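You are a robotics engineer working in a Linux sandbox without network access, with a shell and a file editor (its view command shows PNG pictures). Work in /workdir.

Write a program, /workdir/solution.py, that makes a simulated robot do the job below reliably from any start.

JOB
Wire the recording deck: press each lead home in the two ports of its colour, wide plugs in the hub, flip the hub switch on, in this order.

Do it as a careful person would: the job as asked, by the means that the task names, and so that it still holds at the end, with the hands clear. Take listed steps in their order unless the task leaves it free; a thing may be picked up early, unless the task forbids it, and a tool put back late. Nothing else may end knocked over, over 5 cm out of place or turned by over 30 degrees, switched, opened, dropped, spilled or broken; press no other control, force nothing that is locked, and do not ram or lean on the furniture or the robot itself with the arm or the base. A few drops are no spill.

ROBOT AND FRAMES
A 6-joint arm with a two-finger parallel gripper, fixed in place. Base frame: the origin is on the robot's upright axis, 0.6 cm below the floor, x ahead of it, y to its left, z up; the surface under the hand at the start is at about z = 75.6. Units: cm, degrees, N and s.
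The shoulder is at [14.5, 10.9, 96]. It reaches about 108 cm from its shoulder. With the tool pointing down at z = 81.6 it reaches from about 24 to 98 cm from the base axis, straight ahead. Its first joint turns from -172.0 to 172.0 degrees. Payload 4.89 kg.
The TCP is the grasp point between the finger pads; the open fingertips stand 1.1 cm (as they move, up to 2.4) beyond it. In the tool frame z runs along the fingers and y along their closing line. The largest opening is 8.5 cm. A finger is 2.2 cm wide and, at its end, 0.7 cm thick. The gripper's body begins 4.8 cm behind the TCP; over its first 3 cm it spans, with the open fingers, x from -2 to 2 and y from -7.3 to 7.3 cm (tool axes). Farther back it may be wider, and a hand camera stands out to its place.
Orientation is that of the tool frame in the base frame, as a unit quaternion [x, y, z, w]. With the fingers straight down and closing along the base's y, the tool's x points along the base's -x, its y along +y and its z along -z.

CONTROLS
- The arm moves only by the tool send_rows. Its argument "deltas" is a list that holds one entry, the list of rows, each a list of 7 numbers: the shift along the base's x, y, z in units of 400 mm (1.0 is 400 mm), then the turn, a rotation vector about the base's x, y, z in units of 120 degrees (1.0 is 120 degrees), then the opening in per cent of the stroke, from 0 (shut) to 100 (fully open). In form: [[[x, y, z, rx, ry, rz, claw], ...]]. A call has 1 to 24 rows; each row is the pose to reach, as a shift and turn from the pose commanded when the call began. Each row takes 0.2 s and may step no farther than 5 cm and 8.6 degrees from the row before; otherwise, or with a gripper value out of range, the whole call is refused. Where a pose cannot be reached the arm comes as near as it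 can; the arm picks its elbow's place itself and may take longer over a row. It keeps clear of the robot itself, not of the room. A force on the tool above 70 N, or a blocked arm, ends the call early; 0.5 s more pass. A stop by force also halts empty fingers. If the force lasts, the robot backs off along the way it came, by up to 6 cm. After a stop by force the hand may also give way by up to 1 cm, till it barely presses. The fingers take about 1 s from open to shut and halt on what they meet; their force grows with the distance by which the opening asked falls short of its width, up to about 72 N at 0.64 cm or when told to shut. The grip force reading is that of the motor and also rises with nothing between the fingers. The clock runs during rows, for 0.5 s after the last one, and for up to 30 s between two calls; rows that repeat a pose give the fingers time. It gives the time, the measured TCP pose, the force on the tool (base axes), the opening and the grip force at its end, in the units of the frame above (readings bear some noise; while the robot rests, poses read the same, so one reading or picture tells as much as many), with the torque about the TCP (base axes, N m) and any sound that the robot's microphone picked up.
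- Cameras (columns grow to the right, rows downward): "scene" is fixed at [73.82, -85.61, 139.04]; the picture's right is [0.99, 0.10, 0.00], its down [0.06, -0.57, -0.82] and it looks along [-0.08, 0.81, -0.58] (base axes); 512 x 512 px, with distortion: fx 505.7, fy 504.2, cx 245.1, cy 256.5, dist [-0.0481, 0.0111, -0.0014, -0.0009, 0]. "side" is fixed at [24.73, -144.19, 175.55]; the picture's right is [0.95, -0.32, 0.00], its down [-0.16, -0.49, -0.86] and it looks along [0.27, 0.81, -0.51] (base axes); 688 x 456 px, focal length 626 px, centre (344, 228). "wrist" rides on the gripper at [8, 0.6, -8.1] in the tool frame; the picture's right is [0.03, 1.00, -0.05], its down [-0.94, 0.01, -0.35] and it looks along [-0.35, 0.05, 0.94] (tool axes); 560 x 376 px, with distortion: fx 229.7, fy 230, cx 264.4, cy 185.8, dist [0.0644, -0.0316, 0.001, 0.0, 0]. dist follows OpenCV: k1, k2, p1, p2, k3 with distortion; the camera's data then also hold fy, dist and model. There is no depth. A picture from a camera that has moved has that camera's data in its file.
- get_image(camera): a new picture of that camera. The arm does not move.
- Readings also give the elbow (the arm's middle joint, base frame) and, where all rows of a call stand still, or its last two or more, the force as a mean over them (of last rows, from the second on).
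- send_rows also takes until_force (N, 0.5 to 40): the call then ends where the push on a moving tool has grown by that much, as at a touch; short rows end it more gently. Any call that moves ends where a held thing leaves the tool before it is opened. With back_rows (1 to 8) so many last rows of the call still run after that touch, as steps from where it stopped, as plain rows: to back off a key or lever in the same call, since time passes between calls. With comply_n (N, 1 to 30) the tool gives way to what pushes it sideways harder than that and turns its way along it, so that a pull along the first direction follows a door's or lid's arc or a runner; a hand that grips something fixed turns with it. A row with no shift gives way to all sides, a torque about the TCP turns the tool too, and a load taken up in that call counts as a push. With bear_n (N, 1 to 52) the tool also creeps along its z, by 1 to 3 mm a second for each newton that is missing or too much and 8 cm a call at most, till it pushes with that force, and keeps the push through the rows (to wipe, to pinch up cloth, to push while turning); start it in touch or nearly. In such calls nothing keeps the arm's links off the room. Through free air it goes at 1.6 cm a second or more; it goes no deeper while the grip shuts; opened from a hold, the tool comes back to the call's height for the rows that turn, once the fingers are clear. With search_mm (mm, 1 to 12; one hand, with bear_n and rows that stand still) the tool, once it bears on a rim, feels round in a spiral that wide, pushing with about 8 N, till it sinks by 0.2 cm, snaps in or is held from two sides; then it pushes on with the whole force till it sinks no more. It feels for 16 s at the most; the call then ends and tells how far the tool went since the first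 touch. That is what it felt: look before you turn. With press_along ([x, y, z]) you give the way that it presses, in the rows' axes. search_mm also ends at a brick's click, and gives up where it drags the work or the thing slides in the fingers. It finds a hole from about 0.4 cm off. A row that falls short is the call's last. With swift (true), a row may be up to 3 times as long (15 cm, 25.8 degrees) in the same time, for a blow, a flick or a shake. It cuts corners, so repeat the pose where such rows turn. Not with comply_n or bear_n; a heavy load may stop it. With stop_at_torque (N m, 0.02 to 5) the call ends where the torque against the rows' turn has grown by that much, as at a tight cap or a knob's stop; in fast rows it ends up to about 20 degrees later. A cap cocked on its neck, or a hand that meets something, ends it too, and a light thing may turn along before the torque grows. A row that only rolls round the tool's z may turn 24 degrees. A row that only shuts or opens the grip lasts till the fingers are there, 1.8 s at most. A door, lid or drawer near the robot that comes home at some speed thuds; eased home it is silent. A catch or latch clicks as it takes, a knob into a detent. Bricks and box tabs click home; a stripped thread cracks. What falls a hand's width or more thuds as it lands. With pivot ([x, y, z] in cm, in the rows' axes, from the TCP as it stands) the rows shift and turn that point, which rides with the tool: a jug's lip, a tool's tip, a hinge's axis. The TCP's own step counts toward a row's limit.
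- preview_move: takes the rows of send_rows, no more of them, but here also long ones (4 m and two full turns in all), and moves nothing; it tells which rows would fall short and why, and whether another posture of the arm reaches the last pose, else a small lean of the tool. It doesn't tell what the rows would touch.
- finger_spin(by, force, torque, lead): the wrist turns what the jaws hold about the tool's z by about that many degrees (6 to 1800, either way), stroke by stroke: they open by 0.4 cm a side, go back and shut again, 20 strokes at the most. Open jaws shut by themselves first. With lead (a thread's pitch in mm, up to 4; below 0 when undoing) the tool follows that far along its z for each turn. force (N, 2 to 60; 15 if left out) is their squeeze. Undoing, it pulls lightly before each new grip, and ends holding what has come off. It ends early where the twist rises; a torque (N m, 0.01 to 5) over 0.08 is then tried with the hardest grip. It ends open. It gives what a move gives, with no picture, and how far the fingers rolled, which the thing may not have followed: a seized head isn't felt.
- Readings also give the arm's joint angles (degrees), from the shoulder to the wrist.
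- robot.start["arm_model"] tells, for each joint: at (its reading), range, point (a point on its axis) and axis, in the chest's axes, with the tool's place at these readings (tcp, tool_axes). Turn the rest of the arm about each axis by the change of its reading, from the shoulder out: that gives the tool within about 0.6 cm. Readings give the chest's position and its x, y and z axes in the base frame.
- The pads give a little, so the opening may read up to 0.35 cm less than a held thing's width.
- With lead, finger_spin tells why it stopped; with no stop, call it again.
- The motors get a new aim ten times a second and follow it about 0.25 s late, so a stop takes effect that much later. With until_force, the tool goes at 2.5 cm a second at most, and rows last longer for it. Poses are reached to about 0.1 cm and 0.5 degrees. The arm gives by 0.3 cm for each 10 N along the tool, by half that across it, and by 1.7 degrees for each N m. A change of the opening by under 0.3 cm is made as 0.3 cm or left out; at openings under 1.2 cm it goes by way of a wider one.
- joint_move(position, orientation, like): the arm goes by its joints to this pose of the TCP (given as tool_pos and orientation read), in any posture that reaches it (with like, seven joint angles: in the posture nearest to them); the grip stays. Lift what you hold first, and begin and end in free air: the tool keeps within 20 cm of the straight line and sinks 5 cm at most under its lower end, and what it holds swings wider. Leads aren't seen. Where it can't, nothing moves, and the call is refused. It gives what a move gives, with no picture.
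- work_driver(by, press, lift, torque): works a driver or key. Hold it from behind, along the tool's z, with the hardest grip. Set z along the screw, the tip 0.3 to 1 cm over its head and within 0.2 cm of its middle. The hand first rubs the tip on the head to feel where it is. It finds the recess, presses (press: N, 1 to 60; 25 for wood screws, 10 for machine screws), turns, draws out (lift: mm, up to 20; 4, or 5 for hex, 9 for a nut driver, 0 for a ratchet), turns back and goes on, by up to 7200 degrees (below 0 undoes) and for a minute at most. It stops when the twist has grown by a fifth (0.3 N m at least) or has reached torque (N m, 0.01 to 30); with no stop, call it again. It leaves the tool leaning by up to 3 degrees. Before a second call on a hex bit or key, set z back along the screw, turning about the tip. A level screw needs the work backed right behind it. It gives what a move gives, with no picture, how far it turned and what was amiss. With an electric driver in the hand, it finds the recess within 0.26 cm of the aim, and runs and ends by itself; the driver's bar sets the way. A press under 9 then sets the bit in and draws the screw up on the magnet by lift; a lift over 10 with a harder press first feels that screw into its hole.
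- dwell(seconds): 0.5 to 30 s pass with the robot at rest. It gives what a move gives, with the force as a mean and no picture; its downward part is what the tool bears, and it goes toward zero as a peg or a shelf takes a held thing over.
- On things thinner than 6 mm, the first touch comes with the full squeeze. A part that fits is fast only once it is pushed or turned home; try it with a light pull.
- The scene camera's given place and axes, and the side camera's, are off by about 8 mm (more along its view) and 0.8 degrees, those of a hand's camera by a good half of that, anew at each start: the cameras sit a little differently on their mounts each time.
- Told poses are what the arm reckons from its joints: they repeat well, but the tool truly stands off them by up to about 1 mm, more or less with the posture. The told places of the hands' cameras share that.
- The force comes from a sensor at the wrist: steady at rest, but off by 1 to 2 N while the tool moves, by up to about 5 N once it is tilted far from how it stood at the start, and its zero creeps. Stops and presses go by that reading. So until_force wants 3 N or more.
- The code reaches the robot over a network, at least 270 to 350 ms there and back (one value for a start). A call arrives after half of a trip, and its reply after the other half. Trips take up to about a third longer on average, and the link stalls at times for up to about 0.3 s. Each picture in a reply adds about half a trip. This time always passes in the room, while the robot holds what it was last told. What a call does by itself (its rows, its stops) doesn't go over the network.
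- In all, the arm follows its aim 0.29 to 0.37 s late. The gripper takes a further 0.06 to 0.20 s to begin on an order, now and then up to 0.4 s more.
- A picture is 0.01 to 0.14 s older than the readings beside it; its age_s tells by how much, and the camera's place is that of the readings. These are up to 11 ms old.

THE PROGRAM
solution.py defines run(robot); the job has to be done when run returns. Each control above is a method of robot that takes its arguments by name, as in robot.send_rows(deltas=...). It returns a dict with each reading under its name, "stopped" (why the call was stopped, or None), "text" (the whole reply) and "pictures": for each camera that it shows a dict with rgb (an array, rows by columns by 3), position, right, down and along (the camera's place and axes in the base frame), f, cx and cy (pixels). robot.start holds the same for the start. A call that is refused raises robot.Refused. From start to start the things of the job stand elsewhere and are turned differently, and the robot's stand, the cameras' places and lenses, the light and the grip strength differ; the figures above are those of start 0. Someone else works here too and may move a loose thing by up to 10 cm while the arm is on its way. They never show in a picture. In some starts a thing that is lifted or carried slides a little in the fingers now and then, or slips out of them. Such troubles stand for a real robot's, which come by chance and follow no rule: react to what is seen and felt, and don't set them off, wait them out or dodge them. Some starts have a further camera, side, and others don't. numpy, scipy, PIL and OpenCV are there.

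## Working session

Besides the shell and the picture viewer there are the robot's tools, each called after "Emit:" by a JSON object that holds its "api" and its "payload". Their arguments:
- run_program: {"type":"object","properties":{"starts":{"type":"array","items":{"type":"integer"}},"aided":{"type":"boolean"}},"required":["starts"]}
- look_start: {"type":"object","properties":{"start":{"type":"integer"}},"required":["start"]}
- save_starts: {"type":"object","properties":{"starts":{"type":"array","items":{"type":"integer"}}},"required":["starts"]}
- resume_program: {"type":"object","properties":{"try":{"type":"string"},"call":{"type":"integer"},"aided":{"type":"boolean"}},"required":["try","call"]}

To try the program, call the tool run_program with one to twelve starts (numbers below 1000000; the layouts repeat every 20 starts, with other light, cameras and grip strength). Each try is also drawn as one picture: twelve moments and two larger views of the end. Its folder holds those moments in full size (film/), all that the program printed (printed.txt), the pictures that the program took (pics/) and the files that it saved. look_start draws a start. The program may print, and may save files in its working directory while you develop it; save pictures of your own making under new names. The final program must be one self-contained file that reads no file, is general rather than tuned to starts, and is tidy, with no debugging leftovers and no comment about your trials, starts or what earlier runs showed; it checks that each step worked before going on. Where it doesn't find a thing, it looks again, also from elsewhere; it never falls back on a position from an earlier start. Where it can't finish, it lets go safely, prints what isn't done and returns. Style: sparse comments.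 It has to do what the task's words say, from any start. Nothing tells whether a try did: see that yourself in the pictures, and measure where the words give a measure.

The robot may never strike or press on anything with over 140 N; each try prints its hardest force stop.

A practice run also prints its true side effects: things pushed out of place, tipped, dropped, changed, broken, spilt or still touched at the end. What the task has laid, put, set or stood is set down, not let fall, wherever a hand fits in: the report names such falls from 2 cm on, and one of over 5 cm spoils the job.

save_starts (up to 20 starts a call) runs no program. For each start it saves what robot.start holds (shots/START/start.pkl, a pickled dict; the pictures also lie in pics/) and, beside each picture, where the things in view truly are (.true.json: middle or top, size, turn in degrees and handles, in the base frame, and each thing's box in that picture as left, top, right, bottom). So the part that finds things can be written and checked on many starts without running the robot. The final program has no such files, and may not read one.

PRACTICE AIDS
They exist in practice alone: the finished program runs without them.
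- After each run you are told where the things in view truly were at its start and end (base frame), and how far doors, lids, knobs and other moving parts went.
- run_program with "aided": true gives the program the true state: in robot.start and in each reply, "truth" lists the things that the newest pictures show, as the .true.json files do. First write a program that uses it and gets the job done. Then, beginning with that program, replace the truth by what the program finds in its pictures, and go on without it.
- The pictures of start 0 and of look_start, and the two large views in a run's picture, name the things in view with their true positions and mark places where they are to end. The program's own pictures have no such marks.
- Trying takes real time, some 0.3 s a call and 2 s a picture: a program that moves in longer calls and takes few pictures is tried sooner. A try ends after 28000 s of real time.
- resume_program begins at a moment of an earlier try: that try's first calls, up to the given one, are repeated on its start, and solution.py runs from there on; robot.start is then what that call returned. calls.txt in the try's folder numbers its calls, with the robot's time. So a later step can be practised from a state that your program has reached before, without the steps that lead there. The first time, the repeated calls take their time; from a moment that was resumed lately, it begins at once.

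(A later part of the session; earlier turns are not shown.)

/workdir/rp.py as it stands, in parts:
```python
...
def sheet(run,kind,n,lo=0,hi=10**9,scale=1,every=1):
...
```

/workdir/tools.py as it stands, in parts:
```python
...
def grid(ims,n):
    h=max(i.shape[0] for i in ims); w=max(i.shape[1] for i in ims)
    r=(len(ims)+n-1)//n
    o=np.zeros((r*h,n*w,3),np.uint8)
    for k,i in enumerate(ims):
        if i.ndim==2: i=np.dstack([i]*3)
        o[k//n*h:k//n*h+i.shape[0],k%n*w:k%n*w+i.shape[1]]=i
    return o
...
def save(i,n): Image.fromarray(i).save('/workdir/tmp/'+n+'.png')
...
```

```bash
cd /workdir && cat src/f_grasp.py
```

```text
WALL_Y = 33.7
HUB_HALF = 10.8
SHUT_REACH = 2.41
LOW_FLOOR, HIGH_FLOOR = 0.07, 0.47
LOCAL_X, LOCAL_Y = np.arange(-12, 5.01, CELL), np.arange(-7, 7.01, CELL)

# A firm grasp is good for pressing the plug home; any other only serves to lay it elsewhere.
Grasp = namedtuple("Grasp", "cost tool gap firm on_body")


@lru_cache(maxsize=None)
def hand_points(gap):
    """Points all over the gripper, in the tool frame."""
    half = gap / 2
    links = [(1.1, half, half, 0, 3.8), (1.1, half + PAD_THICK, half + PAD_THICK, 0, 3.8),
             (0.8, half + 1.45, half + 1.45, 1.3, 3), (0.8, half + 1.45, half + 3.0, 3, 4.2),
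             (1.95, half + 0.2, 0.5, 3.8, 10), (1.95, half + 1.9, 2.2, 3.8, 10),
             (1.2, half + 3.0, 6.5, 4.2, 8), (1.2, 6.5, 6.5, 8, 10),
             (4.0, 1.5, 1.5, 10.2, 24), (1.6, 4.2, 4.2, 10.2, 24)]
    points = [(x * deep, side * (y0 + t * (y1 - y0)), SHUT_REACH - h0 - t * (h1 - h0))
              for deep, y0, y1, h0, h1 in links
              for x, side, t in product((-1, 0, 1), (-1, 1), np.linspace(0, 1, 5))]
    camera, connector = box(6, 10.3, 2.8, 2.2) - (0, 0, 8.7), box(-6.5, -3.5, 2.2, 2.5) - (0, 0, 11.5)
    return np.vstack([points, camera, connector])


class Deck:
    """The ports, those of them that hold their plugs, and the room left for the hand."""

    def __init__(self, frame, ports):
        self.frame, self.ports, self.seated = frame, ports, set()
        self.microphone_y = max((p.y for p in ports if p.colour == "orange"), key=abs)

    @property
    def vacant(self):
        return [port for port in self.ports if port not in self.seated]

    def fits(self, tool, gap):
        x, y, z = tool(hand_points(round(gap, 1))).T
        blocked = (y > WALL_Y) | (x > -0.1) & (z < np.where(y > HUB_HALF, 6.5, 5.1))
        blocked |= (x > 2.4) & (z < 7.5)
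        blocked |= (x > 0.8) & (z < 9.8) & (abs(y - self.microphone_y) < 2.2)
        for port in self.seated:
            blocked |= (x > -3.7) & (z < 3.1) & (abs(y - port.y) < port.kind.half_width + 0.15)
        place = self.frame(tool.p)
        wrist = heading(tool) + wrap(self.frame.yaw - np.degrees(np.arctan2(place[1], place[0])) + 12)
        return abs(wrist) < 160 and not blocked.any()

    def entry(self, port, hold, gap):
        """The seated pose for a plug held like this, rolled a little if the wall asks for it."""
        for roll in (0, 2, 4, 6):
            pose = seat(port) * Pose(R=rot("x", roll))
            if self.fits(pose * hold.inv(), gap):
                return pose
        return None


def heading(tool):
    return np.degrees(np.arctan2(-tool.R[0, 1], tool.R[1, 1]))


def flat(pose):
    return Pose((*pose.p[:2], 0), rot("z", pose.yaw))


def centred(pose, tool):
    """Where a plug comes to lie in the tool frame as the pads close on its flanks."""
    local = tool.inv() * pose
    along = local.R[:, 0] * (1, 0, 1)
    along /= np.linalg.norm(along)
    across = np.array([0, np.sign(local.R[1, 1]), 0])
    return Pose(local.p * (1, 0, 1), np.c_[along, across, np.cross(along, across)])


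def hull(views, points, layer):
    """How surely these points are filled: the least that any view which sees them shows."""
    least = np.full(points.shape[:-1], 2, np.float32)
    for view in views:
        least = np.minimum(least, sample(layer(view) + 2 * (1 - view.free), view.project(points), 2.0))
    return np.where(least > 1.01, 0, least)


def on_local(image, points):
    return sample(image, (points[..., ::-1] - (LOCAL_Y[0], LOCAL_X[0])) / CELL)


def direction(degrees):
    return np.stack([np.cos(np.radians(degrees)), np.sin(np.radians(degrees))], -1)


def trace_cord(own):
    """Follows the cord from the sleeve on a local map: rows of x, y and heading, 0.4 cm apart."""
    own = cv2.GaussianBlur(own, (0, 0), 1.5)
    path = [(SLEEVE_END, 0.0, 0.0)]
    bends = lattice(*[(0, -4, 4, -9, 9, -15, 15)] * 2, 0).reshape(-1, 3)[:, (0, 1, 1, 2, 2)]
    while len(path) < 19:
        angles = path[-1][2] + bends.cumsum(1)
        ahead = path[-1][:2] - 0.4 * direction(angles).cumsum(1)
        merit = on_local(own, ahead) @ (0.3, 0.25, 0.15, 0.15, 0.15) - 0.0003 * (bends ** 2).sum(1)
        best = merit.argmax()
        if merit[best] < 0.2:
            break
        path.append((*ahead[best, 0], angles[best, 0]))


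def surroundings(plug, plugs, views, deck):
    """Local maps round a plug: other plugs, lying cords, raised cords, and its own colour."""
    ground = flat(plug.pose)(lattice(LOCAL_X, LOCAL_Y, 0))
    views = sorted(views, key=lambda v: np.linalg.norm(v.pose.p - plug.pose.p))[:4]
    solid = np.zeros(ground.shape[:2], np.float32)
    for other in plugs:
        x, y, _ = np.moveaxis(flat(other.pose).inv()(ground), -1, 0)
        solid += (abs(x) < BODY_HALF + 0.05) & (abs(y) < other.kind.half_width + 0.05)
        solid += (x > SLEEVE_END) & (x < 0) & (abs(y) < 0.35)
        solid += (x > 0) & (x < BODY_HALF + other.kind.tip) & (abs(y) < other.kind.tip_half_width)
    lying = hull(views, ground + (0, 0, 0.25), lambda v: v.thin)
    raised = hull(views, ground + (0, 0, 1.15), lambda v: v.thin)
    for colour, z in product({port.colour for port in deck.seated}, (1.7, 2.2)):
        raised = np.maximum(raised, hull(views, ground + (0, 0, z), lambda v: v.member[colour] * v.thin))
    own = np.maximum(*(hull(views, ground + (0, 0, z), lambda v: v.member[plug.colour]) for z in (0.2, 0.5)))
    return np.dstack([solid, lying, raised]), own


def finger_places(plug, clutter, cord):
    """Yields places for the open fingers round body or cord, with what stands in their way."""
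    kind = plug.kind
    xs = np.arange(SLEEVE_END, BODY_HALF + kind.tip, 0.1)
    widths = np.select([xs < -BODY_HALF - 0.01, xs < BODY_HALF + 0.01], [0.35, kind.half_width], kind.tip_half_width)
    fine = ndimage.zoom(cord, (4, 1), order=1, mode="nearest")
    outline = np.vstack([np.c_[xs, widths], np.c_[xs, -widths]]
                        + [fine[:, :2] + r * direction(fine[:, 2] + 90) for r in (-0.2, 0, 0.2)]
                        + [lattice(x, np.linspace(-1, 1, 15) * kind.half_width, 0)[:, :2] for x in (-BODY_HALF, BODY_HALF)])
    anchors = [(x, 0, 0, skew) for x in (-0.45, -0.15, -0.8, 0.3, 0.8, 1.3, 1.75, -1.25, -1.75)
               for skew in (0, -12, 12, -25, 25, -40, 40)]
    anchors += [(*row, skew) for row in cord[2:-2:2] for skew in (0, -15, 15, -35, 35, -55, 55)]
    cells = lattice(LOCAL_X, LOCAL_Y, 0)[..., :2]
    inside = abs(cells[..., 1]) < np.interp(cells[..., 0], xs, widths, 0, 0)
    clutter = clutter * np.float32(~inside * ramp(cKDTree(outline).query(cells, distance_upper_bound=0.3)[0], 0.12, 0.22))[..., None]
    lengthwise, outward = np.linspace(-1.15, 1.15, 13)[:, None, None], np.arange(-2.45, 1.3, 0.1)[:, None]
    for x, y, angle, skew in anchors:
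        along, across = direction(angle + skew), direction(angle + skew + 90)
        near = outline[abs((outline - (x, y)) @ along) < PAD_HALF + 0.15] - (x, y)
        faces, in_way = [], np.zeros(4)
        for side in (across, -across):
            edge = (near @ side).max()
            strips = on_local(clutter, (x, y) + lengthwise * along + (edge + outward) * side).sum(0)
            swept = (0.02 * strips * (edge + outward > 0)).cumsum(0)[-5:]
            choices = np.c_[np.minimum(swept / (0.03, 0.2, 0.3), (9, 1, 1)), (0.3, 0.14, 0.05, 0.01, 0)]
            best = np.argmin(choices @ (2, 1, 1, 1))
            faces.append(edge + 0.12 + 0.1 * best)
            in_way += choices[best]
        middle = (x, y) + across * (faces[0] - faces[1]) / 2
        yield middle, angle + skew, sum(faces), np.copysign(np.hypot(x, y), x), abs(skew), in_way


def plan_grasp(plug, port, plugs, views, deck, tried=()):
    """The best grasp of a loose plug; tool poses that were tried in vain are avoided."""
    clutter, own = surroundings(plug, plugs, views, deck)
    options = []
    for middle, angle, gap, offset, skew, in_way in finger_places(plug, clutter, trace_cord(own)):
        solid, lying, raised, tight = in_way
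        cost = 2 * solid + 1.5 * raised + tight + 0.012 * skew
        on_body, floor = abs(offset) < 2, LOW_FLOOR
        if not on_body:
            cost += 0.4 + 0.07 * abs(offset) + 1.6 * lying
        elif lying > 0.4:
            cost, floor = cost + 0.8 + 0.4 * abs(offset + 0.45), HIGH_FLOOR
        else:
            cost += 1.6 * lying + 0.25 * abs(offset + 0.45)
        leans = {8: 0, 2: 0.05, 20: 0.2, -12: 0.3, 33: 0.5, -25: 0.5}
        if floor == HIGH_FLOOR or offset > 0.5:
            leans = {2: 0, 8: 0.15, -12: 0.7, 20: 0.9}
        for (lean, extra), flip in product(leans.items(), (0, 180)):
            firm = -0.9 < offset < 0 and skew < 30 and 0 < lean < 10 and not flip
            place = (middle, floor, angle + flip, lean, gap, on_body)
            options.append((cost + extra + 2 + flip / 300, False, place))
            if firm:
                options.append((cost + extra, True, place))

    ground, best = flat(plug.pose), Grasp(np.inf, None, 0, False, False)
    for cost, firm, (middle, floor, angle, lean, gap, on_body) in sorted(options, key=lambda o: o[0]):
        if cost >= best.cost:
            break
        tips = Pose((*middle, floor + PAD_HALF * abs(np.sin(np.radians(lean)))), attitude(angle, lean))
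        tool = ground * tips * Pose((0, 0, -SHUT_REACH))
        cost += sum(2 * np.exp(-np.sum((tool.p - t.p) ** 2) - np.sum((tool.R - t.R) ** 2)) for t in tried)
        if cost < best.cost and deck.fits(tool, gap):
            if not firm or deck.entry(port, centred(plug.pose, tool), 2 * plug.kind.half_width):
                best = Grasp(cost, tool, gap, firm, on_body)
    return best


def free_spots(plug, port, plugs, views, deck):
    """Places on the deck for laying a plug down, the best first."""
    cells = lattice(np.arange(-20, -3, 0.2), np.arange(-31, 28, 0.2), 0.25)
    crowd = cv2.blur(hull(views, cells, lambda v: v.thin), (25, 29))[20:-20:4, 20:-20:4].ravel()
    spots = cells[20:-20:4, 20:-20:4].reshape(-1, 3)

    def away(place):
        return np.linalg.norm((spots - place)[:, :2], axis=1)

    cost = 12 * crowd + 0.06 * away(plug.pose.p) + 1.5 * ramp(away(plug.pose.p), 5, 2)
    cost += 0.02 * abs(spots[:, 1] - port.y) + 0.08 * np.maximum(plug.pose.p[0] - spots[:, 0], 0)
    ends = [(other.colour, other.pose.p) for other in plugs]
    ends += [(other.colour, (-4, other.y, 0)) for other in deck.seated]
    for colour, place in ends:
        cost += 2 * ramp(away(place), 6.5, 3)
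        if colour == plug.colour:
            cost += 0.3 * np.maximum(away(place) - 22, 0)
    return spots[np.argsort(cost)]
```

```bash
cd /workdir && cat src/g_job.py
```

```text
CARRY_Z = 4.4
CARRY_X = -8.0
TRAVEL_Z = 10.5
TURNING_Y = 19.0
PROBE_FORCE, PRESS_FORCE = 15.0, 32.0
STIFFNESS = 30.0
SLIDER_TOP = 7.0
ROUNDS = 45
OVERVIEW = [(-13.5, y, 22) for y in (-26, -9, 8, 24)]
WIDE_SEARCH = [(-23, y, 24) for y in (24, 8, -9, -26, -38)] + [(-8, y, 22) for y in (-34, -17, 0, 16)]


def mask_fixtures(view, deck):
    """Leaves in the view's free area only what may show loose leads."""
    mask = np.zeros(view.clear.shape, np.uint8)
    solids = [lattice((0.05, 7), (y, y + 4), (0, 7)).reshape(-1, 3) for y in range(-32, 32, 4)]
    solids += [seat(port)(part) for port in deck.seated for part in plug_parts(port.kind, 0.15)[:2]]
    for corners in solids:
        if ((corners - view.pose.p) @ view.pose.R[:, 2]).min() > 1:
            paint(view, corners, mask)
    view.free = view.clear * (1 - mask)
    return view


def best_fit(plug, views, spread, changes):
    """The best of several fits that begin at these changes of the plug's pose."""
    fits = [fit_plug(plug._replace(pose=plug.pose * change), views, plug.pose, spread) for change in changes]
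    fits = [fit._replace(score=fit.score * coverage(fit, views, body_points(fit.kind)) ** 0.5) for fit in fits]
    return max(fits, key=lambda fit: fit.score - 0.15 * np.linalg.norm(fit.pose.p - plug.pose.p))


class Job:
    def __init__(self, arm, deck):
        self.arm, self.deck = arm, deck
        self.failures = Counter()
        self.tried = []

    def route(self, goal, **options):
        """Goes to the goal, by way of the deck's middle where the hand would sweep the wall."""
        here = self.arm.pose
        if all(self.deck.fits(pose, 2) for pose in between(here, goal, 2, 8)):
            return self.arm.move(goal, **options)
        inward = [pose.shifted(y=min(TURNING_Y - pose.p[1], 0)) for pose in (here, goal)]
        return self.arm.move(*inward, goal, **options)

    def rise(self):
        here = self.arm.pose
        if here.p[2] < TRAVEL_Z - 1:
            self.arm.move(here.shifted(z=1.5), step=0.5, rest=0)
            self.arm.move(here.shifted(z=max(TRAVEL_Z - here.p[2], 1.5)), step=2, rest=0)

    def look_from(self, stations):
        self.rise()
        if abs(stations[0][1] - self.arm.pose.p[1]) > abs(stations[-1][1] - self.arm.pose.p[1]):
            stations = stations[::-1]
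        views, axes = [], attitude(0, -8)
        for station in stations:
            self.route(Pose(station - axes @ self.arm.mount.p, axes), step=4.9, rest=2, gap=STROKE)
            views.append(read_colours(self.arm.look()))
        return views

    def plug_at(self, port, views):
        """The plug that the views show in this port, or None."""
        views = sorted(views, key=lambda v: abs(v.pose.p[1] - port.y))[:2]
        plug = best_fit(Plug(port.colour, port.kind, seat(port), 0), views, (0.6, 0.08, 0.05, 2, 2, 2),
                        [Pose((x, 0, 0)) for x in (0, -0.5, -1)])
        shown = min(coverage(plug, [view], body_points(port.kind)) for view in views)
        note(f'   seat {port.colour} {port.y:.1f}', plug.pose.p - seat(port).p, round(plug.score, 2), round(shown, 2)) if abs(plug.pose.p[0] + 1.35) > 0.1 or plug.score < 0.4 or shown < 0.8 else 0 #DEV
        return plug if shown > 0.6 else None

    def choose(self, plugs, views):
        """The plug to take next, with its port and grasp: easy ones first, burying no others."""
        choices = []
        for plug in plugs:
            others = [other for other in plugs if other is not plug]
            for port in self.deck.vacant:
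                if (port.colour, port.kind) == (plug.colour, plug.kind):
                    grasp = plan_grasp(plug, port, others, views, self.deck, self.tried)
                    cost = 0.5 * grasp.cost + self.burial(plug, port, others) + self.failures[port]
                    choices.append((cost, plug, port, grasp))
        note('  ', ' '.join(f'{p.kind.name[0]}{p.colour[0].upper()}({p.pose.p[0]:.0f},{p.pose.p[1]:.0f},{p.pose.yaw:.0f}|{p.score*100:.0f}|{g.cost:.1f},{c:.1f})' for c, p, q, g in choices)) #DEV
        choices = [choice for choice in choices if choice[3].tool]
        return min(choices, key=lambda choice: choice[0])[1:] if choices else None

    def burial(self, plug, port, others):
        """How much this plug in its port, and its cord, would lie over the loose plugs."""
        ends = [p.y for p in self.deck.ports if p.colour == port.colour]
        begun = any(p.colour == port.colour for p in self.deck.seated)
        cost = 0.01 * abs(plug.pose.p[1] - port.y) - 1.5 * begun
        for other in others:
            x, y, _ = other.pose.p
            cost += 2 * ramp(abs(y - port.y), 4.5, 2) * np.interp(x, (-12, -6), (0.4, 1))
            if other.colour != plug.colour:
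                cost += 0.4 * (min(ends) - 2 < y < max(ends) + 2)
        return cost

    def pick(self, plug, port, grasp, others, views):
        """Looks again from close by and grips the plug; returns it with the grasp used, or None."""
        arm = self.arm
        self.route(grasp.tool.shifted(z=TRAVEL_Z - grasp.tool.p[2]), gap=4.5, rest=0)
        arm.move(grasp.tool.shifted(z=5.5), step=2, rest=2)
        close = mask_fixtures(read_colours(arm.look()), self.deck)
        again = best_fit(plug, [close], (0.4, 0.4, 0.03, 1, 1, 12), [Pose()])
        note('   close', (plug.pose.inv() * again.pose).p, round(again.pose.yaw - plug.pose.yaw), round(again.score, 2)) #DEV
        if again.score < 0.2:
            return None
        plug = again
        grasp = plan_grasp(plug, port, others, [close] + views, self.deck, self.tried)
        if not grasp.tool:
            return None
        show_grasp(self, plug, grasp, close) #DEV
        self.route(grasp.tool.shifted(z=5.5), gap=grasp.gap + 0.05, rest=0)
        if not arm.move(grasp.tool.shifted(z=1.2), step=0.5, rest=0, until_force=6):
            arm.move(grasp.tool, step=0.25, until_force=5)
        landed = arm.pose.p[2] - grasp.tool.p[2]
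        note('   landed', arm.pose.p - grasp.tool.p, extra(arm.reply)) #DEV
        if landed > (0.45 if grasp.on_body else 0.25):
            return None
        arm.move(gap=0, rest=3)
        note('   shut', arm.reply['opening'], arm.reply['gripper_force'], extra(arm.reply)) #DEV
        if arm.reply["opening"] < 0.15:
            arm.move(gap=1.5, rest=2)
            return None
        return plug, grasp

    def carry(self, goal):
        """Takes what is held to the goal, low over the deck; False if it snags or slips out."""
        here = self.arm.pose
        lifted = here.shifted(x=min(CARRY_X + 2 - here.p[0], 0), z=max(goal.p[2] - here.p[2], 0))
        stopped = (self.arm.move(lifted, step=0.5, rest=0, until_force=9)
                   or self.route(goal, step=2, rest=2, until_force=9))
        note('   carried', self.arm.force, self.arm.reply['opening'], extra(self.arm.reply)) #DEV
        return not stopped and self.arm.reply["opening"] > 0.15

    def release(self):
        self.arm.move(gap=max(self.arm.reply["opening"] + 0.7, 1.3), rest=3)

    def lower(self, height):
        """Sets what is held down on the deck right below and lets go."""
        here = self.arm.pose
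        self.arm.move(here.shifted(z=height - here.p[2]), step=0.4, until_force=5)
        self.release()

    def lay_aside(self, plug, port, gripped, others, views):
        """Lays the plug down in a free place, pointing at the ports as far as the wrist allows."""
        hold = plug.pose.inv() * gripped
        for spot, share in product(free_spots(plug, port, others, views, self.deck), (1, 0.7, 0.4, 0)):
            turn = -share * plug.pose.yaw
            tool = Pose((*spot[:2], plug.pose.p[2]), rot("z", turn) @ plug.pose.R) * hold
            if abs(heading(gripped) + turn) < 175 and self.deck.fits(tool, 2.4):
                note('   aside', spot[:2], share) #DEV
                self.carry(tool.shifted(z=CARRY_Z - 1.5))
                break
        self.lower(gripped.p[2] + 0.05)

    def held(self, plug, hold, spread):
        """The plug's pose in the tool frame as a new picture shows it, or None."""
        view = read_colours(self.arm.look())
        changes = [Pose((x, 0, 0), rot("y", pitch)) for x in (0, -0.6, 0.6) for pitch in (0, -15, 15)]
        fit = best_fit(plug._replace(pose=self.arm.pose * hold), [view], spread, changes)
        show_held(self, plug, hold, fit, view) #DEV
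        return centred(fit.pose, self.arm.pose) if fit.score > 0.2 else None

    def push(self, home, tip):
        """Pushes step by step, and harder only while the plug yields; True once it is home."""
        arm, touched, limit = self.arm, None, PROBE_FORCE
        depth = max(arm.pose.p[0] - home.p[0] + 0.1, 0.15 - tip)
        for _ in range(14):
            stopped = arm.move(home.shifted(x=depth), step=0.2, rest=2)
            reached, force = arm.pose.p[0] - home.p[0], -arm.force[0]
            note(f'      {depth:.2f}', arm.pose.p - home.p, arm.force, arm.reply['opening'], extra(arm.reply)) #DEV
            if "snap" in str(arm.reply.get("heard")):
                return True
            if touched is None and force > 2:
                touched = reached
            if touched is not None and (reached > touched + 0.1 or reached > -0.4):
                limit = PRESS_FORCE
            if stopped or reached > 0.8:
                return False
            if force > limit - 2:
                return reached > -0.2
            depth += min((limit - force) / STIFFNESS, 0.35)
        return False

    def press(self, port, hold, search):
        """Brings the held plug before its port and presses it in; True once it is home."""
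        arm = self.arm
        home = self.deck.entry(port, hold, 2 * port.kind.half_width) * hold.inv()
        before = home.shifted(x=-port.kind.tip - 0.4)
        if arm.move(before.shifted(x=-0.3, z=arm.pose.p[2] - before.p[2]), before, step=0.5, until_force=6):
            note('   blocked', arm.pose.p - before.p, extra(arm.reply)) #DEV
            return False
        if search:
            arm.move(rest=3, bear_n=10, search_mm=6, press_along=arm.frame.R[:, 0].tolist())
            arm.aim = arm.measured()
            note('   search', arm.pose.p - home.p, arm.force, arm.reply['opening'], extra(arm.reply, 100)) #DEV
            home = home.shifted(0, *(arm.pose.p - home.p)[1:])
        return self.push(home, port.kind.tip)

    def let_sit(self, port):
        self.arm.move(self.arm.pose)
        self.release()
        self.deck.seated.add(port)

    def press_again(self, port, plug):
        """Grips a plug that sits short of home in its port and pushes it in."""
        arm, width = self.arm, 2 * port.kind.half_width
        hold = (Pose((-0.45, 0, -0.3), attitude(0, 8)) * Pose((0, 0, -SHUT_REACH))).inv()
        self.deck.seated.discard(port)
        home = self.deck.entry(port, hold, width) * hold.inv()
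        grip = home.shifted(x=plug.pose.p[0] - seat(port).p[0])
        self.route(grip.shifted(z=TRAVEL_Z - grip.p[2]), gap=width + 0.8, rest=4)
        arm.move(grip, step=0.5, until_force=6)
        if arm.pose.p[2] < grip.p[2] + 0.3:
            arm.move(gap=0, rest=3)
            self.push(home, port.kind.tip)
        self.let_sit(port)

    def wire(self, plug, port, grasp, others, views):
        """One go at a plug: it ends in its port or on the deck. True if that was the plan."""
        arm = self.arm
        picked = self.pick(plug, port, grasp, others, views)
        if not picked:
            return False
        plug, grasp = picked
        gripped = arm.pose
        if not grasp.firm or abs(arm.reply["opening"] - 2 * plug.kind.half_width) > 0.17:
            self.lay_aside(plug, port, gripped, others, views)
            return not grasp.firm
        hold = centred(plug.pose, gripped)
        if not self.carry(Pose((CARRY_X, min(port.y, 25), CARRY_Z)) * hold.inv()):
            self.lower(gripped.p[2])
            return False
        for search in (False, True):
            hold = self.held(plug, hold, (0.3, 0.05, 0.06, 1, 5, 2))
            if not hold or not self.deck.entry(port, hold, 2 * port.kind.half_width):
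                break
            if self.press(port, hold, search):
                self.let_sit(port)
                return True
            here = arm.pose
            arm.move(here.shifted(x=-2.5), step=0.5, rest=0)
            arm.move(Pose((CARRY_X, min(port.y, 25), CARRY_Z)) * hold.inv(), step=1, rest=2)
        self.lay_aside(plug, port, gripped, others, views)
        return False

    def wire_all(self):
        deck = self.deck
        for _ in range(ROUNDS):
            views = self.look_from(OVERVIEW)
            note(f'round {_} call {ncalls()} t {self.arm.reply["time"]:.0f} seated {len(deck.seated)}') #DEV
            found = {port: plug for port in deck.seated if (plug := self.plug_at(port, views))}
            deck.seated = set(found)
            short = [port for port in found if found[port].pose.p[0] < seat(port).p[0] - 0.17]
            if short:
                port = min(short, key=lambda port: self.failures[port])
                self.failures[port] += 1
                note(f'  -> again {port.colour} {port.y:.1f}') #DEV
                self.press_again(port, found[port])
                if _ >= DEV_ROUNDS: return False #DEV
                continue
            if not deck.vacant:
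                return True
            views = [mask_fixtures(view, deck) for view in views]
            plugs = find_plugs(views, deck.vacant)
            show_round(self, views, plugs) #DEV
            if _ >= DEV_ROUNDS: return False #DEV
            choice = self.choose(plugs, views)
            if not choice:
                views += [mask_fixtures(view, deck) for view in self.look_from(WIDE_SEARCH)]
                plugs = find_plugs(views, deck.vacant)
                choice = self.choose(plugs, views)
            if not choice:
                return False
            plug, port, grasp = choice
            note(f'  -> {plug.kind.name} {plug.colour} to {port.y:.1f}') #DEV
            if not self.wire(plug, port, grasp, [other for other in plugs if other is not plug], views):
                note('   FAILED') #DEV
                self.failures[port] += 1
                self.tried.append(grasp.tool)
        return False

    def find_slider(self):
        """The middle of the red slider on top of the hub, or None."""
        cells = lattice(np.arange(1, 6.5, CELL), np.arange(-HUB_HALF, HUB_HALF, CELL), SLIDER_TOP - 0.2)
        views = []
        for stations in ([(-3, y, 23) for y in (0, -12)], [(-6, y, 26) for y in (-6, 6)]):
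            views += self.look_from(stations)
            blobs, count = ndimage.label(hull(views, cells, lambda v: v.member["red"]) > 0.5)
            sizes = np.bincount(blobs.ravel())[1:]
            if count and sizes.max() > 50:
                note('  slider', cells[blobs == sizes.argmax() + 1].mean(0), sizes) #DEV
                return cells[blobs == sizes.argmax() + 1].mean(0)
        return None

    def switch_on(self):
        arm = self.arm
        first = slider = self.find_slider()
        for force in (12, 25, 40):
            if slider is None:
                break
            beside = Pose((slider[0], slider[1] + 2.2, SLIDER_TOP - 1.2 + SHUT_REACH), attitude())
            arm.move(beside.shifted(z=4), gap=0, rest=5)
            arm.move(beside, step=0.5, until_force=5)
            arm.move(beside.shifted(y=first[1] - slider[1] - 5.5), step=0.2, until_force=force)
            note('  pushed', arm.pose.p - beside.p, arm.force, extra(arm.reply)) #DEV
            arm.move(arm.pose.shifted(y=0.6))
            slider = self.find_slider()
            if slider is not None and first[1] - slider[1] > 2:
                return True
        return False


def read_ports(arm):
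    places, views, _ = survey(arm)
    middle = Pose((0, places[3:9, 1].mean(), 0))
    arm.frame = arm.frame * middle
    views = [read_colours(arm.place(view)) for view in views]
    ports = []
    for place in middle.inv()(places):
        colour = label_colour(views, place)
        ports.append(Port(colour, LEADS[colour][int(abs(place[1]) > HUB_HALF)], place[1]))
    return ports


def run(robot):
    arm = Arm(robot)
    arm.frame, _ = find_deck([View(robot.start["pictures"][c]) for c in ("scene", "wrist")])
    ports = read_ports(arm)
    job = Job(arm, Deck(arm.frame, ports))
    register(job) #DEV
    if job.wire_all():
        print("all seated")
    job.switch_on()
    job.rise()
```

```bash
cd /workdir && cat src/dev.py rp.py tools.py ed.py sm.py rd.sh build.sh
```

```text
import pickle as _pk, traceback as _tb
from PIL import Image as _Im
np.set_printoptions(precision=2, suppress=True, linewidth=200)
DEV_ROUNDS = 19
_D = {'notes': None, 'job': None, 'robot': None, 'save': True}
def note(*a):
    if _D['notes'] is None: _D['notes'] = open('notes.txt', 'w')
    print(*a, file=_D['notes'], flush=True)
class Logger:
    def __init__(s, robot):
        s._r = robot; s.start = robot.start; s.Refused = robot.Refused; s.log = [('start', {}, robot.start)]; s.truth = []
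    def __getattr__(s, name):
        def call(**kw):
            r = getattr(s._r, name)(**kw)
            q = dict(r)
            if r.get('pictures'):
                q['pictures'] = {c: {**p, 'rgb': cv2.imencode('.png', np.asarray(p['rgb'], np.uint8))[1]} for c, p in r['pictures'].items()}
                s.truth = r.get('truth', [])
            else: q.pop('truth', None)
            s.log.append((name, kw, q))
            return r
        return call
def ncalls(): return len(_D['robot'].log) - 1
def register(job):
    _D['job'] = job; a = job.arm
    note('frame', a.frame.p, round(a.frame.yaw, 1), a.mount.p, ' '.join(f'{p.colour[0]}{p.y:.2f}' for p in job.deck.ports))
def extra(r, n=60):
    return [l[:n] for l in r['text'].split('\n') if not l.startswith(('chest', 'elbow', 'joint', 'time', 'tool_pos', 'orient', 'force', 'mean f', 'wrist_t', 'opening', 'gripper_f'))] or ''
def _true(plug):
    F = _D['job'].arm.frame
    T = [(F.inv() * Pose(t['centre'], rot('z', t['yaw'] + 90)) * Pose((2.1 - t['size'][2] / 2, 0, 0)), t['tilt']) for t in _D['robot'].truth if t['name'] == f'{plug.kind.name} {plug.colour} plug']
    if not T: return ''
    P, tilt = min(T, key=lambda t: np.linalg.norm(t[0].p - plug.pose.p))
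    return f'true {plug.pose.inv()(P.p)} {wrap(P.yaw - plug.pose.yaw):.0f} tilt {tilt}'
def _draw(v, plugs, s):
    im = cv2.resize(np.clip(v.balanced * 70, 0, 255).astype(np.uint8), None, fx=s, fy=s, interpolation=cv2.INTER_CUBIC)
    for p in plugs:
        for q in (v.project(p.pose(silhouette(p, v)[0])) + .5) * s - .5: cv2.circle(im, tuple(np.round(q).astype(int).tolist()), 0, (255, 0, 255), -1)
    return im
def _crop(im, q, name):
    if _D['save']: _Im.fromarray(cv2.getRectSubPix(im, (300, 300), (float(q[0]), float(q[1])))).save(f'd{ncalls():04d}_{name}.jpg', quality=90)
def show_grasp(job, plug, g, v):
    t = flat(plug.pose).inv() * g.tool
    note('   grasp', f'cost {g.cost:.2f} firm {g.firm} body {g.on_body} gap {g.gap:.2f}', t((0, 0, SHUT_REACH)), f'skew {heading(t):.0f} lean {np.degrees(np.arcsin(-g.tool.R[2, 0])):.0f} z {plug.pose.p[2]:.2f}', _true(plug))
    im = _draw(v, [plug], 2)
    for s in (1, -1):
        c = g.tool([(x, s * (g.gap / 2 + y), SHUT_REACH) for x, y in ((-1.1, 0), (1.1, 0), (1.1, .72), (-1.1, .72))])
        cv2.polylines(im, [np.round(v.project(c) * 2).astype(np.int32)], True, (0, 255, 255))
    _crop(im, v.project(plug.pose((-1, 0, 0))) * 2, 'grasp')
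def show_held(job, plug, hold, fit, v):
    d = (job.arm.pose * hold).inv() * fit.pose
    note('   held', d.p, f'pitch {Rotation.from_matrix(d.R).as_rotvec(degrees=True)[1]:.1f} score {fit.score:.2f}', _true(fit))
    _crop(_draw(v, [fit], 3), v.project(fit.pose.p) * 3, 'held')
def show_round(job, views, plugs):
    cells = lattice(np.arange(-27, 3, .1), np.arange(-38, 36, .1), 0.5); tot = 0; wt = 1e-12
    for v in views:
        px = v.project(cells); s = cells - v.pose.p; w = (sample(v.clear, px) > .99) * (s[..., 2] ** 2 / (s ** 2).sum(-1)) ** 25
        tot = tot + sample(v.balanced, px) * w[..., None]; wt = wt + w[..., None]
    im = np.clip(tot / wt * 70, 0, 255).astype(np.uint8)
    for p in plugs:
        c = p.pose([(x * 1.3, y * p.kind.half_width, 0) for x, y in ((-1, -1), (1, -1), (1.8, 0), (1, 1), (-1, 1))])
        cv2.polylines(im, [np.round((c[:, 1::-1] + (38, 27)) * 10).astype(np.int32)], True, (255, 0, 255))
    cv2.putText(im, f'call {ncalls()}', (5, 15), 0, .5, (255, 255, 255))
    if _D['save']: _Im.fromarray(im).save(f'd{ncalls():04d}_round.jpg', quality=90)
_run = run
def run(robot):
    _D['robot'] = robot = Logger(robot)
    try: _run(robot)
    except Exception: note(_tb.format_exc()); print('EXC')
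    finally:
        if _D['save']: _pk.dump(robot.log, open('log.pkl', 'wb'))
from tools import *
import sys,time,glob
class Stop(Exception): pass
class Replay:
    class Refused(Exception): pass
    def __init__(s,run,upto=10**9):
        s.L=log(run); s.start=s.L[0][2]; s.i=0; s.upto=upto
    def get(s,i):
        r=dict(s.L[i][2])
        if r.get('pictures'): r['pictures']={c:{**p,'rgb':cv2.imdecode(p['rgb'],1)} for c,p in r['pictures'].items()}
        return r
    def __getattr__(s,name):
        def call(**kw):
            s.i+=1
            if s.i>s.upto or s.i>=len(s.L): raise Stop
            assert s.L[s.i][0]==name,(s.i,name,s.L[s.i][0])
            return s.get(s.i)
        return call
exec(open('/workdir/solution.py').read())
_D['notes']=sys.stdout; _D['save']=False
def sheet(run,kind,n,lo=0,hi=10**9,scale=1,every=1):
    fs=[f for f in sorted(glob.glob(f'/workdir/runs/{run}/d*.jpg')) if any(k in f for k in kind.split()) and lo<=int(f.split('/')[-1][1:5])<=hi][::every]
    ims=[]
    for f in fs:
        im=np.array(Image.open(f)); im=cv2.resize(im,None,fx=scale,fy=scale,interpolation=cv2.INTER_AREA)
        if 'round' not in f: cv2.putText(im,f.split('/')[-1][1:5],(3,12),0,.4,(255,255,255))
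        ims.append(im)
    return grid(ims,n)
import pickle, numpy as np, cv2, json
from PIL import Image
def start(i): return pickle.load(open(f'/workdir/shots/{i}/start.pkl','rb'))
def grid(ims,n):
    h=max(i.shape[0] for i in ims); w=max(i.shape[1] for i in ims)
    r=(len(ims)+n-1)//n
    o=np.zeros((r*h,n*w,3),np.uint8)
    for k,i in enumerate(ims):
        if i.ndim==2: i=np.dstack([i]*3)
        o[k//n*h:k//n*h+i.shape[0],k%n*w:k%n*w+i.shape[1]]=i
    return o
def up(i,s): return cv2.resize(i,None,fx=s,fy=s,interpolation=cv2.INTER_CUBIC)
def save(i,n): Image.fromarray(i).save('/workdir/tmp/'+n+'.png')
def K(p): return np.array([[p['f'],0,p['cx']],[0,p.get('fy',p['f']),p['cy']],[0,0,1.]])
def Rc(p): return np.array([p['right'],p['down'],p['along']],float)
def ray(p,uv):
    n=cv2.undistortPoints(np.array(uv,float).reshape(-1,1,2),K(p),np.array(p.get('dist',np.zeros(5)),float)).reshape(-1,2)
    return np.c_[n,np.ones(len(n))]@Rc(p)
def onz(p,uv,z):
    d=ray(p,uv); o=np.array(p['position']); return o+d*((z-o[2])/d[:,2:3])
def log(run): return pickle.load(open(f'/workdir/runs/{run}/log.pkl','rb'))
def pics(L,c='wrist'): return [r['pictures'][c] for n,k,r in L[1:] if c in r.get('pictures',{})]
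def u8(x): return np.clip(np.nan_to_num(x),0,255).astype(np.uint8)
def rep(name,old,new,count=1):
    p=f'/workdir/src/{name}.py'; s=open(p).read()
    assert old in s,('missing',old[:60])
    open(p,'w').write(s.replace(old,new,count))
def span(name,first,until,new):
    p=f'/workdir/src/{name}.py'; s=open(p).read()
    a=s.index(first); b=s.index(until,a+1) if until else len(s)
    open(p,'w').write(s[:a]+new+s[b:])
import sys,glob,re
def summary(d):
    t=open(d+'/notes.txt').read(); out=[]
    for r in re.split(r'\nround ',t)[1:]:
        call=r.split()[2]; m=re.search(r'-> (\w+) (\w+)',r)
        if not m: out.append(f'{call}:end'); continue
        s=m[1][0]+m[2][0].upper()
        g=re.search(r'grasp cost (\S+) firm (\w+) body (\w+)',r)
        if g: s+=('' if g[2]=='True' else 'b' if g[3]=='True' else 'c')+(f'{float(g[1]):.1f}' if float(g[1])>.7 else '')
        if 'snap' in r: s+='+'
        if 'search' in r: s+='S'
        if 'blocked' in r: s+='K'
        if re.search(r'carried.*stopped',r): s+='#'
        if 'aside' in r: s+='>'
        if 'FAILED' in r:
            last=[l.split()[0] for l in r.split('FAILED')[0].strip().split('\n') if l.split()[0] not in('aside','carried')][-1]
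            s=f'{call}:{s}!{last}'
        elif '+' not in s and '>' not in s: s=f'{call}:{s}?'
        out.append(s)
    print(d.split('/')[-1],' '.join(out),'EXC' if 'Traceback' in t else '',open(d+'/printed.txt').read().strip()[-80:])
for d in sorted(glob.glob(f'/workdir/runs/{sys.argv[1]}*'),key=lambda d:int(d.split('start')[-1])): summary(d)
#!/bin/sh
# rd.sh run call : one round's notes
awk -v c="$2" '/^round /{p=($4==c)} p' /workdir/runs/$1/notes.txt | grep -v '^   [wnr][A-Z](' | cut -c1-${3:-150}
#!/bin/sh
# build.sh dev|final
cd /workdir
if [ "$1" = final ]; then cat src/[a-h]_*.py | grep -v '#DEV$' > solution.py; else cat src/[a-h]_*.py src/dev.py > solution.py; fi
python -c "import ast;ast.parse(open('solution.py').read())" && wc -l solution.py
```

View /workdir/start0/pics/000_scene.png

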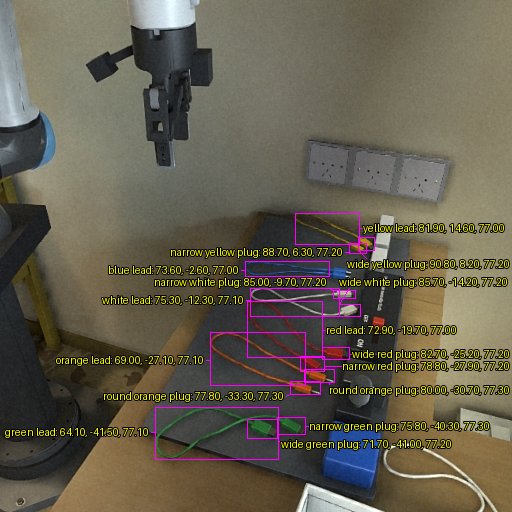

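```bash
cd /workdir && python sm.py 007 && python -c "
from rp import *
ims=[]
for s in (0,1,2,3,5,6,8,10):
    ims.append(sheet(f'007_start{s}','round',1,0,40,0.9))
save(grid(ims,2),'a')
" && cat shots/0/pics/*scene.true.json | head -c 3000
```

```text
007_start0 rO+ 65:nYS>!1.23 105:nYS>!1.38 rOc2.6> 166:rOK>!blocked rO+ nW+ wW+ 285:aW? 302:aW? 322:wYS>!1.49 361:rO!close 374:wYS>!1.54 413:nR0.8!landed 428:wYS>!1.56 467:rO!close 480:rO!close 493:wR0.8S>!1.51 532:wG2.4>!held 556:end  
007_start1 rO+ nY+ nW+ wG+ rB+ 177:nG1.6#!shut nG+ rB+ rOc2.7> wYb2.7> 297:aW? 317:wYS>!1.24 358:wYS>!1.17 398:aG? 418:nR#!shut 439:wWS>!2.33 478:rO!landed 494:wWS>!2.30 533:wWS>!2.25 572:end  
007_start2 rO+ rO+ wWc2.6> nW+ 142:wW0.9>!held 166:wG!landed 181:wWS>!-0.14 217:wWSK>!-0.85 250:rBK>!blocked 281:nGS#>!-0.36 317:rBS>!-0.04 354:nYS>!0.69 392:nYS>!0.78 431:rBS>!-0.07 466:nYS? 500:nY#!shut nGb2.4> 541:wGSK>!-0.70 575:nG#!shut 596:end  
007_start3 wG+ nGb2.7> nG+ rO+ rB+ nY+ 195:rB? 225:nW#!shut wY0.8+ nR+ rO+ 333:nWc2.8!landed 349:nWb6.9!shut 367:nWb6.9!shut 385:nWb8.8!shut 403:wW21.8!landed 419:nWb11.5!shut 437:wW23.2!landed 453:nWb12.2!shut 471:end  
007_start5 nY+ 63:wG>!held rO+ rO+ nW+ wY+ 201:nR#!shut nWb4.1> wR+ wW+ rB+ wG+ nG+ 381:rB1.6!landed rBc2.8> rBc2.6> 438:rB>!held 462:nR1.4#!shut nRc2.7> 503:end  
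007_start6 rO+ wW+ wG+ rO+ nW+ 178:nG>!held rB+ 230:nG? aG+ 277:aG? nYc3.8> wYb2.5> nY+ wY0.8+S 399:nRb35.0!landed 415:aG? rB+ 462:aO? 481:nR!close 512:end  
007_start8 wG+ nG+ rB+ nY+ 147:aY? nR+S rB+ rOc2.9> rO+ rO+ 317:wWc2.7!shut nWc2.9> nW1.9+ 383:wWS>!1.79 428:aB? 448:aY? 469:wR1.0S>!1.81 508:wR1.0>!shut 529:wR>!held 553:end  
007_start10 wG+ nG+ rO+ rO+ rB+ nYc2.8> nWc2.6> nW+S wR+ rBb3.0> rB+ 336:aR? 356:aR? 375:aR? 394:aR? wW+ 441:aR? 460:aR? 479:aR? 498:end  
{"time_s": 0.0, "things": [{"name": "red lead", "centre": [72.9, -19.7, 77.0], "corners": [[80.8, -24.9, 77.2], [69.2, -13.2, 77.0], [67.1, -14.9, 77.0], [77.3, -26.9, 77.2]], "top_z": 77.3, "box": [247, 301, 322, 357]}, {"name": "wide red plug", "centre": [82.7, -25.2, 77.2], "size": [1.7, 0.9, 4.4], "yaw": -99.0, "tilt": 90, "foot_top_z": [76.8, 77.7], "box": [322, 347, 349, 359]}, {"name": "narrow red plug", "centre": [78.8, -27.9, 77.2], "size": [1.3, 0.9, 4.2], "yaw": -125.0, "tilt": 90, "foot_top_z": [76.8, 77.7], "box": [300, 356, 324, 371]}, {"name": "yellow lead", "centre": [81.9, 14.6, 77.0], "corners": [[89.7, 9.8, 77.2], [77.3, 20.2, 76.7], [75.1, 17.7, 76.9], [87.4, 7.6, 77.2]], "top_z": 77.3, "box": [295, 213, 359, 244]}, {"name": "wide yellow plug", "centre": [90.8, 8.2, 77.2], "size": [1.7, 0.9, 4.4], "yaw": -145.0, "tilt": 90, "foot_top_z": [76.8, 77.7], "box": [358, 237, 374, 250]}, {"name": "narrow yellow plug", "centre": [88.7, 6.3, 77.2], "size": [1.3, 0.9, 4.2], "yaw": -133.0, "tilt": 90, "foot_top_z": [76.8, 77.7], "box": [349, 243, 366, 253]}, {"name": "green lead", "centre": [64.1, -41.5, 77.1], "corners": [[74.1, -39.4, 77.4], [73.7, -39.2, 77.5], [57.2, -43.5, 77.0], [59.0, -46.6, 76.8]], "top_z": 77.6, "box": [155, 407, 278, 459]}, {"name": "wide green plug", "centre": [71.7, -41.0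, 77.2], "size": [1.7, 0.9, 4.4], "yaw": -112.0, "tilt": 90, "foot_top_z": [76.8, 77.7], "box": [247, 419, 277, 438]}, {"name": "narrow green plug", "centre": [75.8, -40.3, 77.3], "size": [1.3, 0.9, 4.2], "yaw": -117.0, "tilt": 87, "foot_top_z": [76.8, 77.9], "box": [277, 417, 305, 434]}, {"name": "white lead", "centre": [75.3, -12.3, 77.1], "corners": [[84.0, -15.3, 77.2], [83.1, -10.0, 77.2], [68.0, -10.0, 77.1], [68.0, -12.5, 77.3]], "top_z": 77.4, "box": [250, 288, 339, 316]}, {"name": "wide white plug", "centre": [85.7, -14.2, 77.2], "size": [1.7, 0.9, 4.4], "yaw": -57.0, "tilt": 90, "foot_top_z": [76.8, 77.7], "box": [339, 304, 360, 316]}, {"name": "narrow white plug", "centre": [85.0, -9.7, 77.2], "size": [1.3, 0.9, 4.2], "yaw": -80.0, "tilt": 90, "foot_top_z": [76.8, 77.7], "box": [333, 290, 355, 298]}, {"name": "orange lead", "centre": [69.0, -27.1, 77.1], "corners": [[77.9, -29.9, 77.3], [64.1, -22.1, 77.0], [61.8, -24.9, 77.0], [75.7, -32.6, 77.3]], "top_z": 77.4, "box": [210, 332, 305, 385]}, {"name": "round orange plug", "centre": [80.0, -30.7, 77.3], "size": [1.2, 1.1, 4.9], "yaw": -110.0, "tilt": 90, "foot_top_z": [76.8, 77.9], "box": [304, 369, 334, 382]}, {"name": "round orange plug", "centre": [77.8, -33.3, 77.3], "size": [1.2, 1.1, 4.9], "yaw": -108.0, "tilt": 90, "foot_top_z": [76.8, 77.9], "box": [290, 381, 320, 394]}, {"name": "blue lead", "centre": [73.6, -2.6, 77.0], "corners": [[82.4, -3.8, 77.3], [82.6, -2.5, 77.3], [66.3, -0.9, 77.0], [66.2, -4.1, 77.0]], "top_z": 77.4, "box": [245, 261, 329, 276]}]}
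```

View /workdir/tmp/a.png

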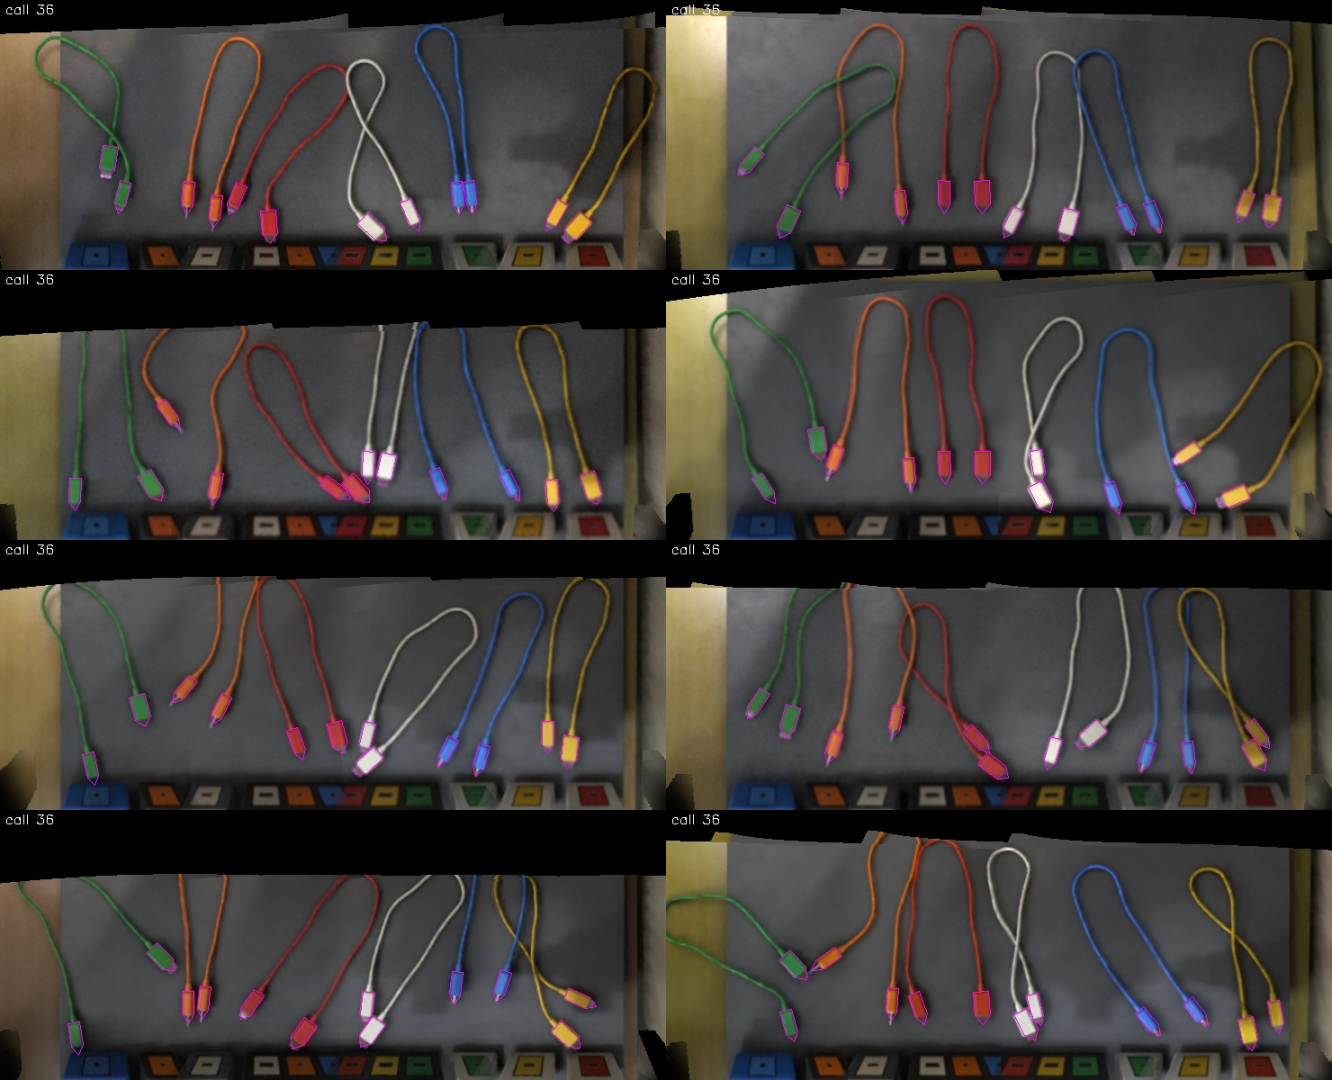

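```bash
cd /workdir && python -c "
from rp import *
save(sheet('007_start5','round',3,0,1000,0.8),'a')
save(sheet('007_start10','round',3,0,450,0.8),'b')
"
```

```text
(no output)
```

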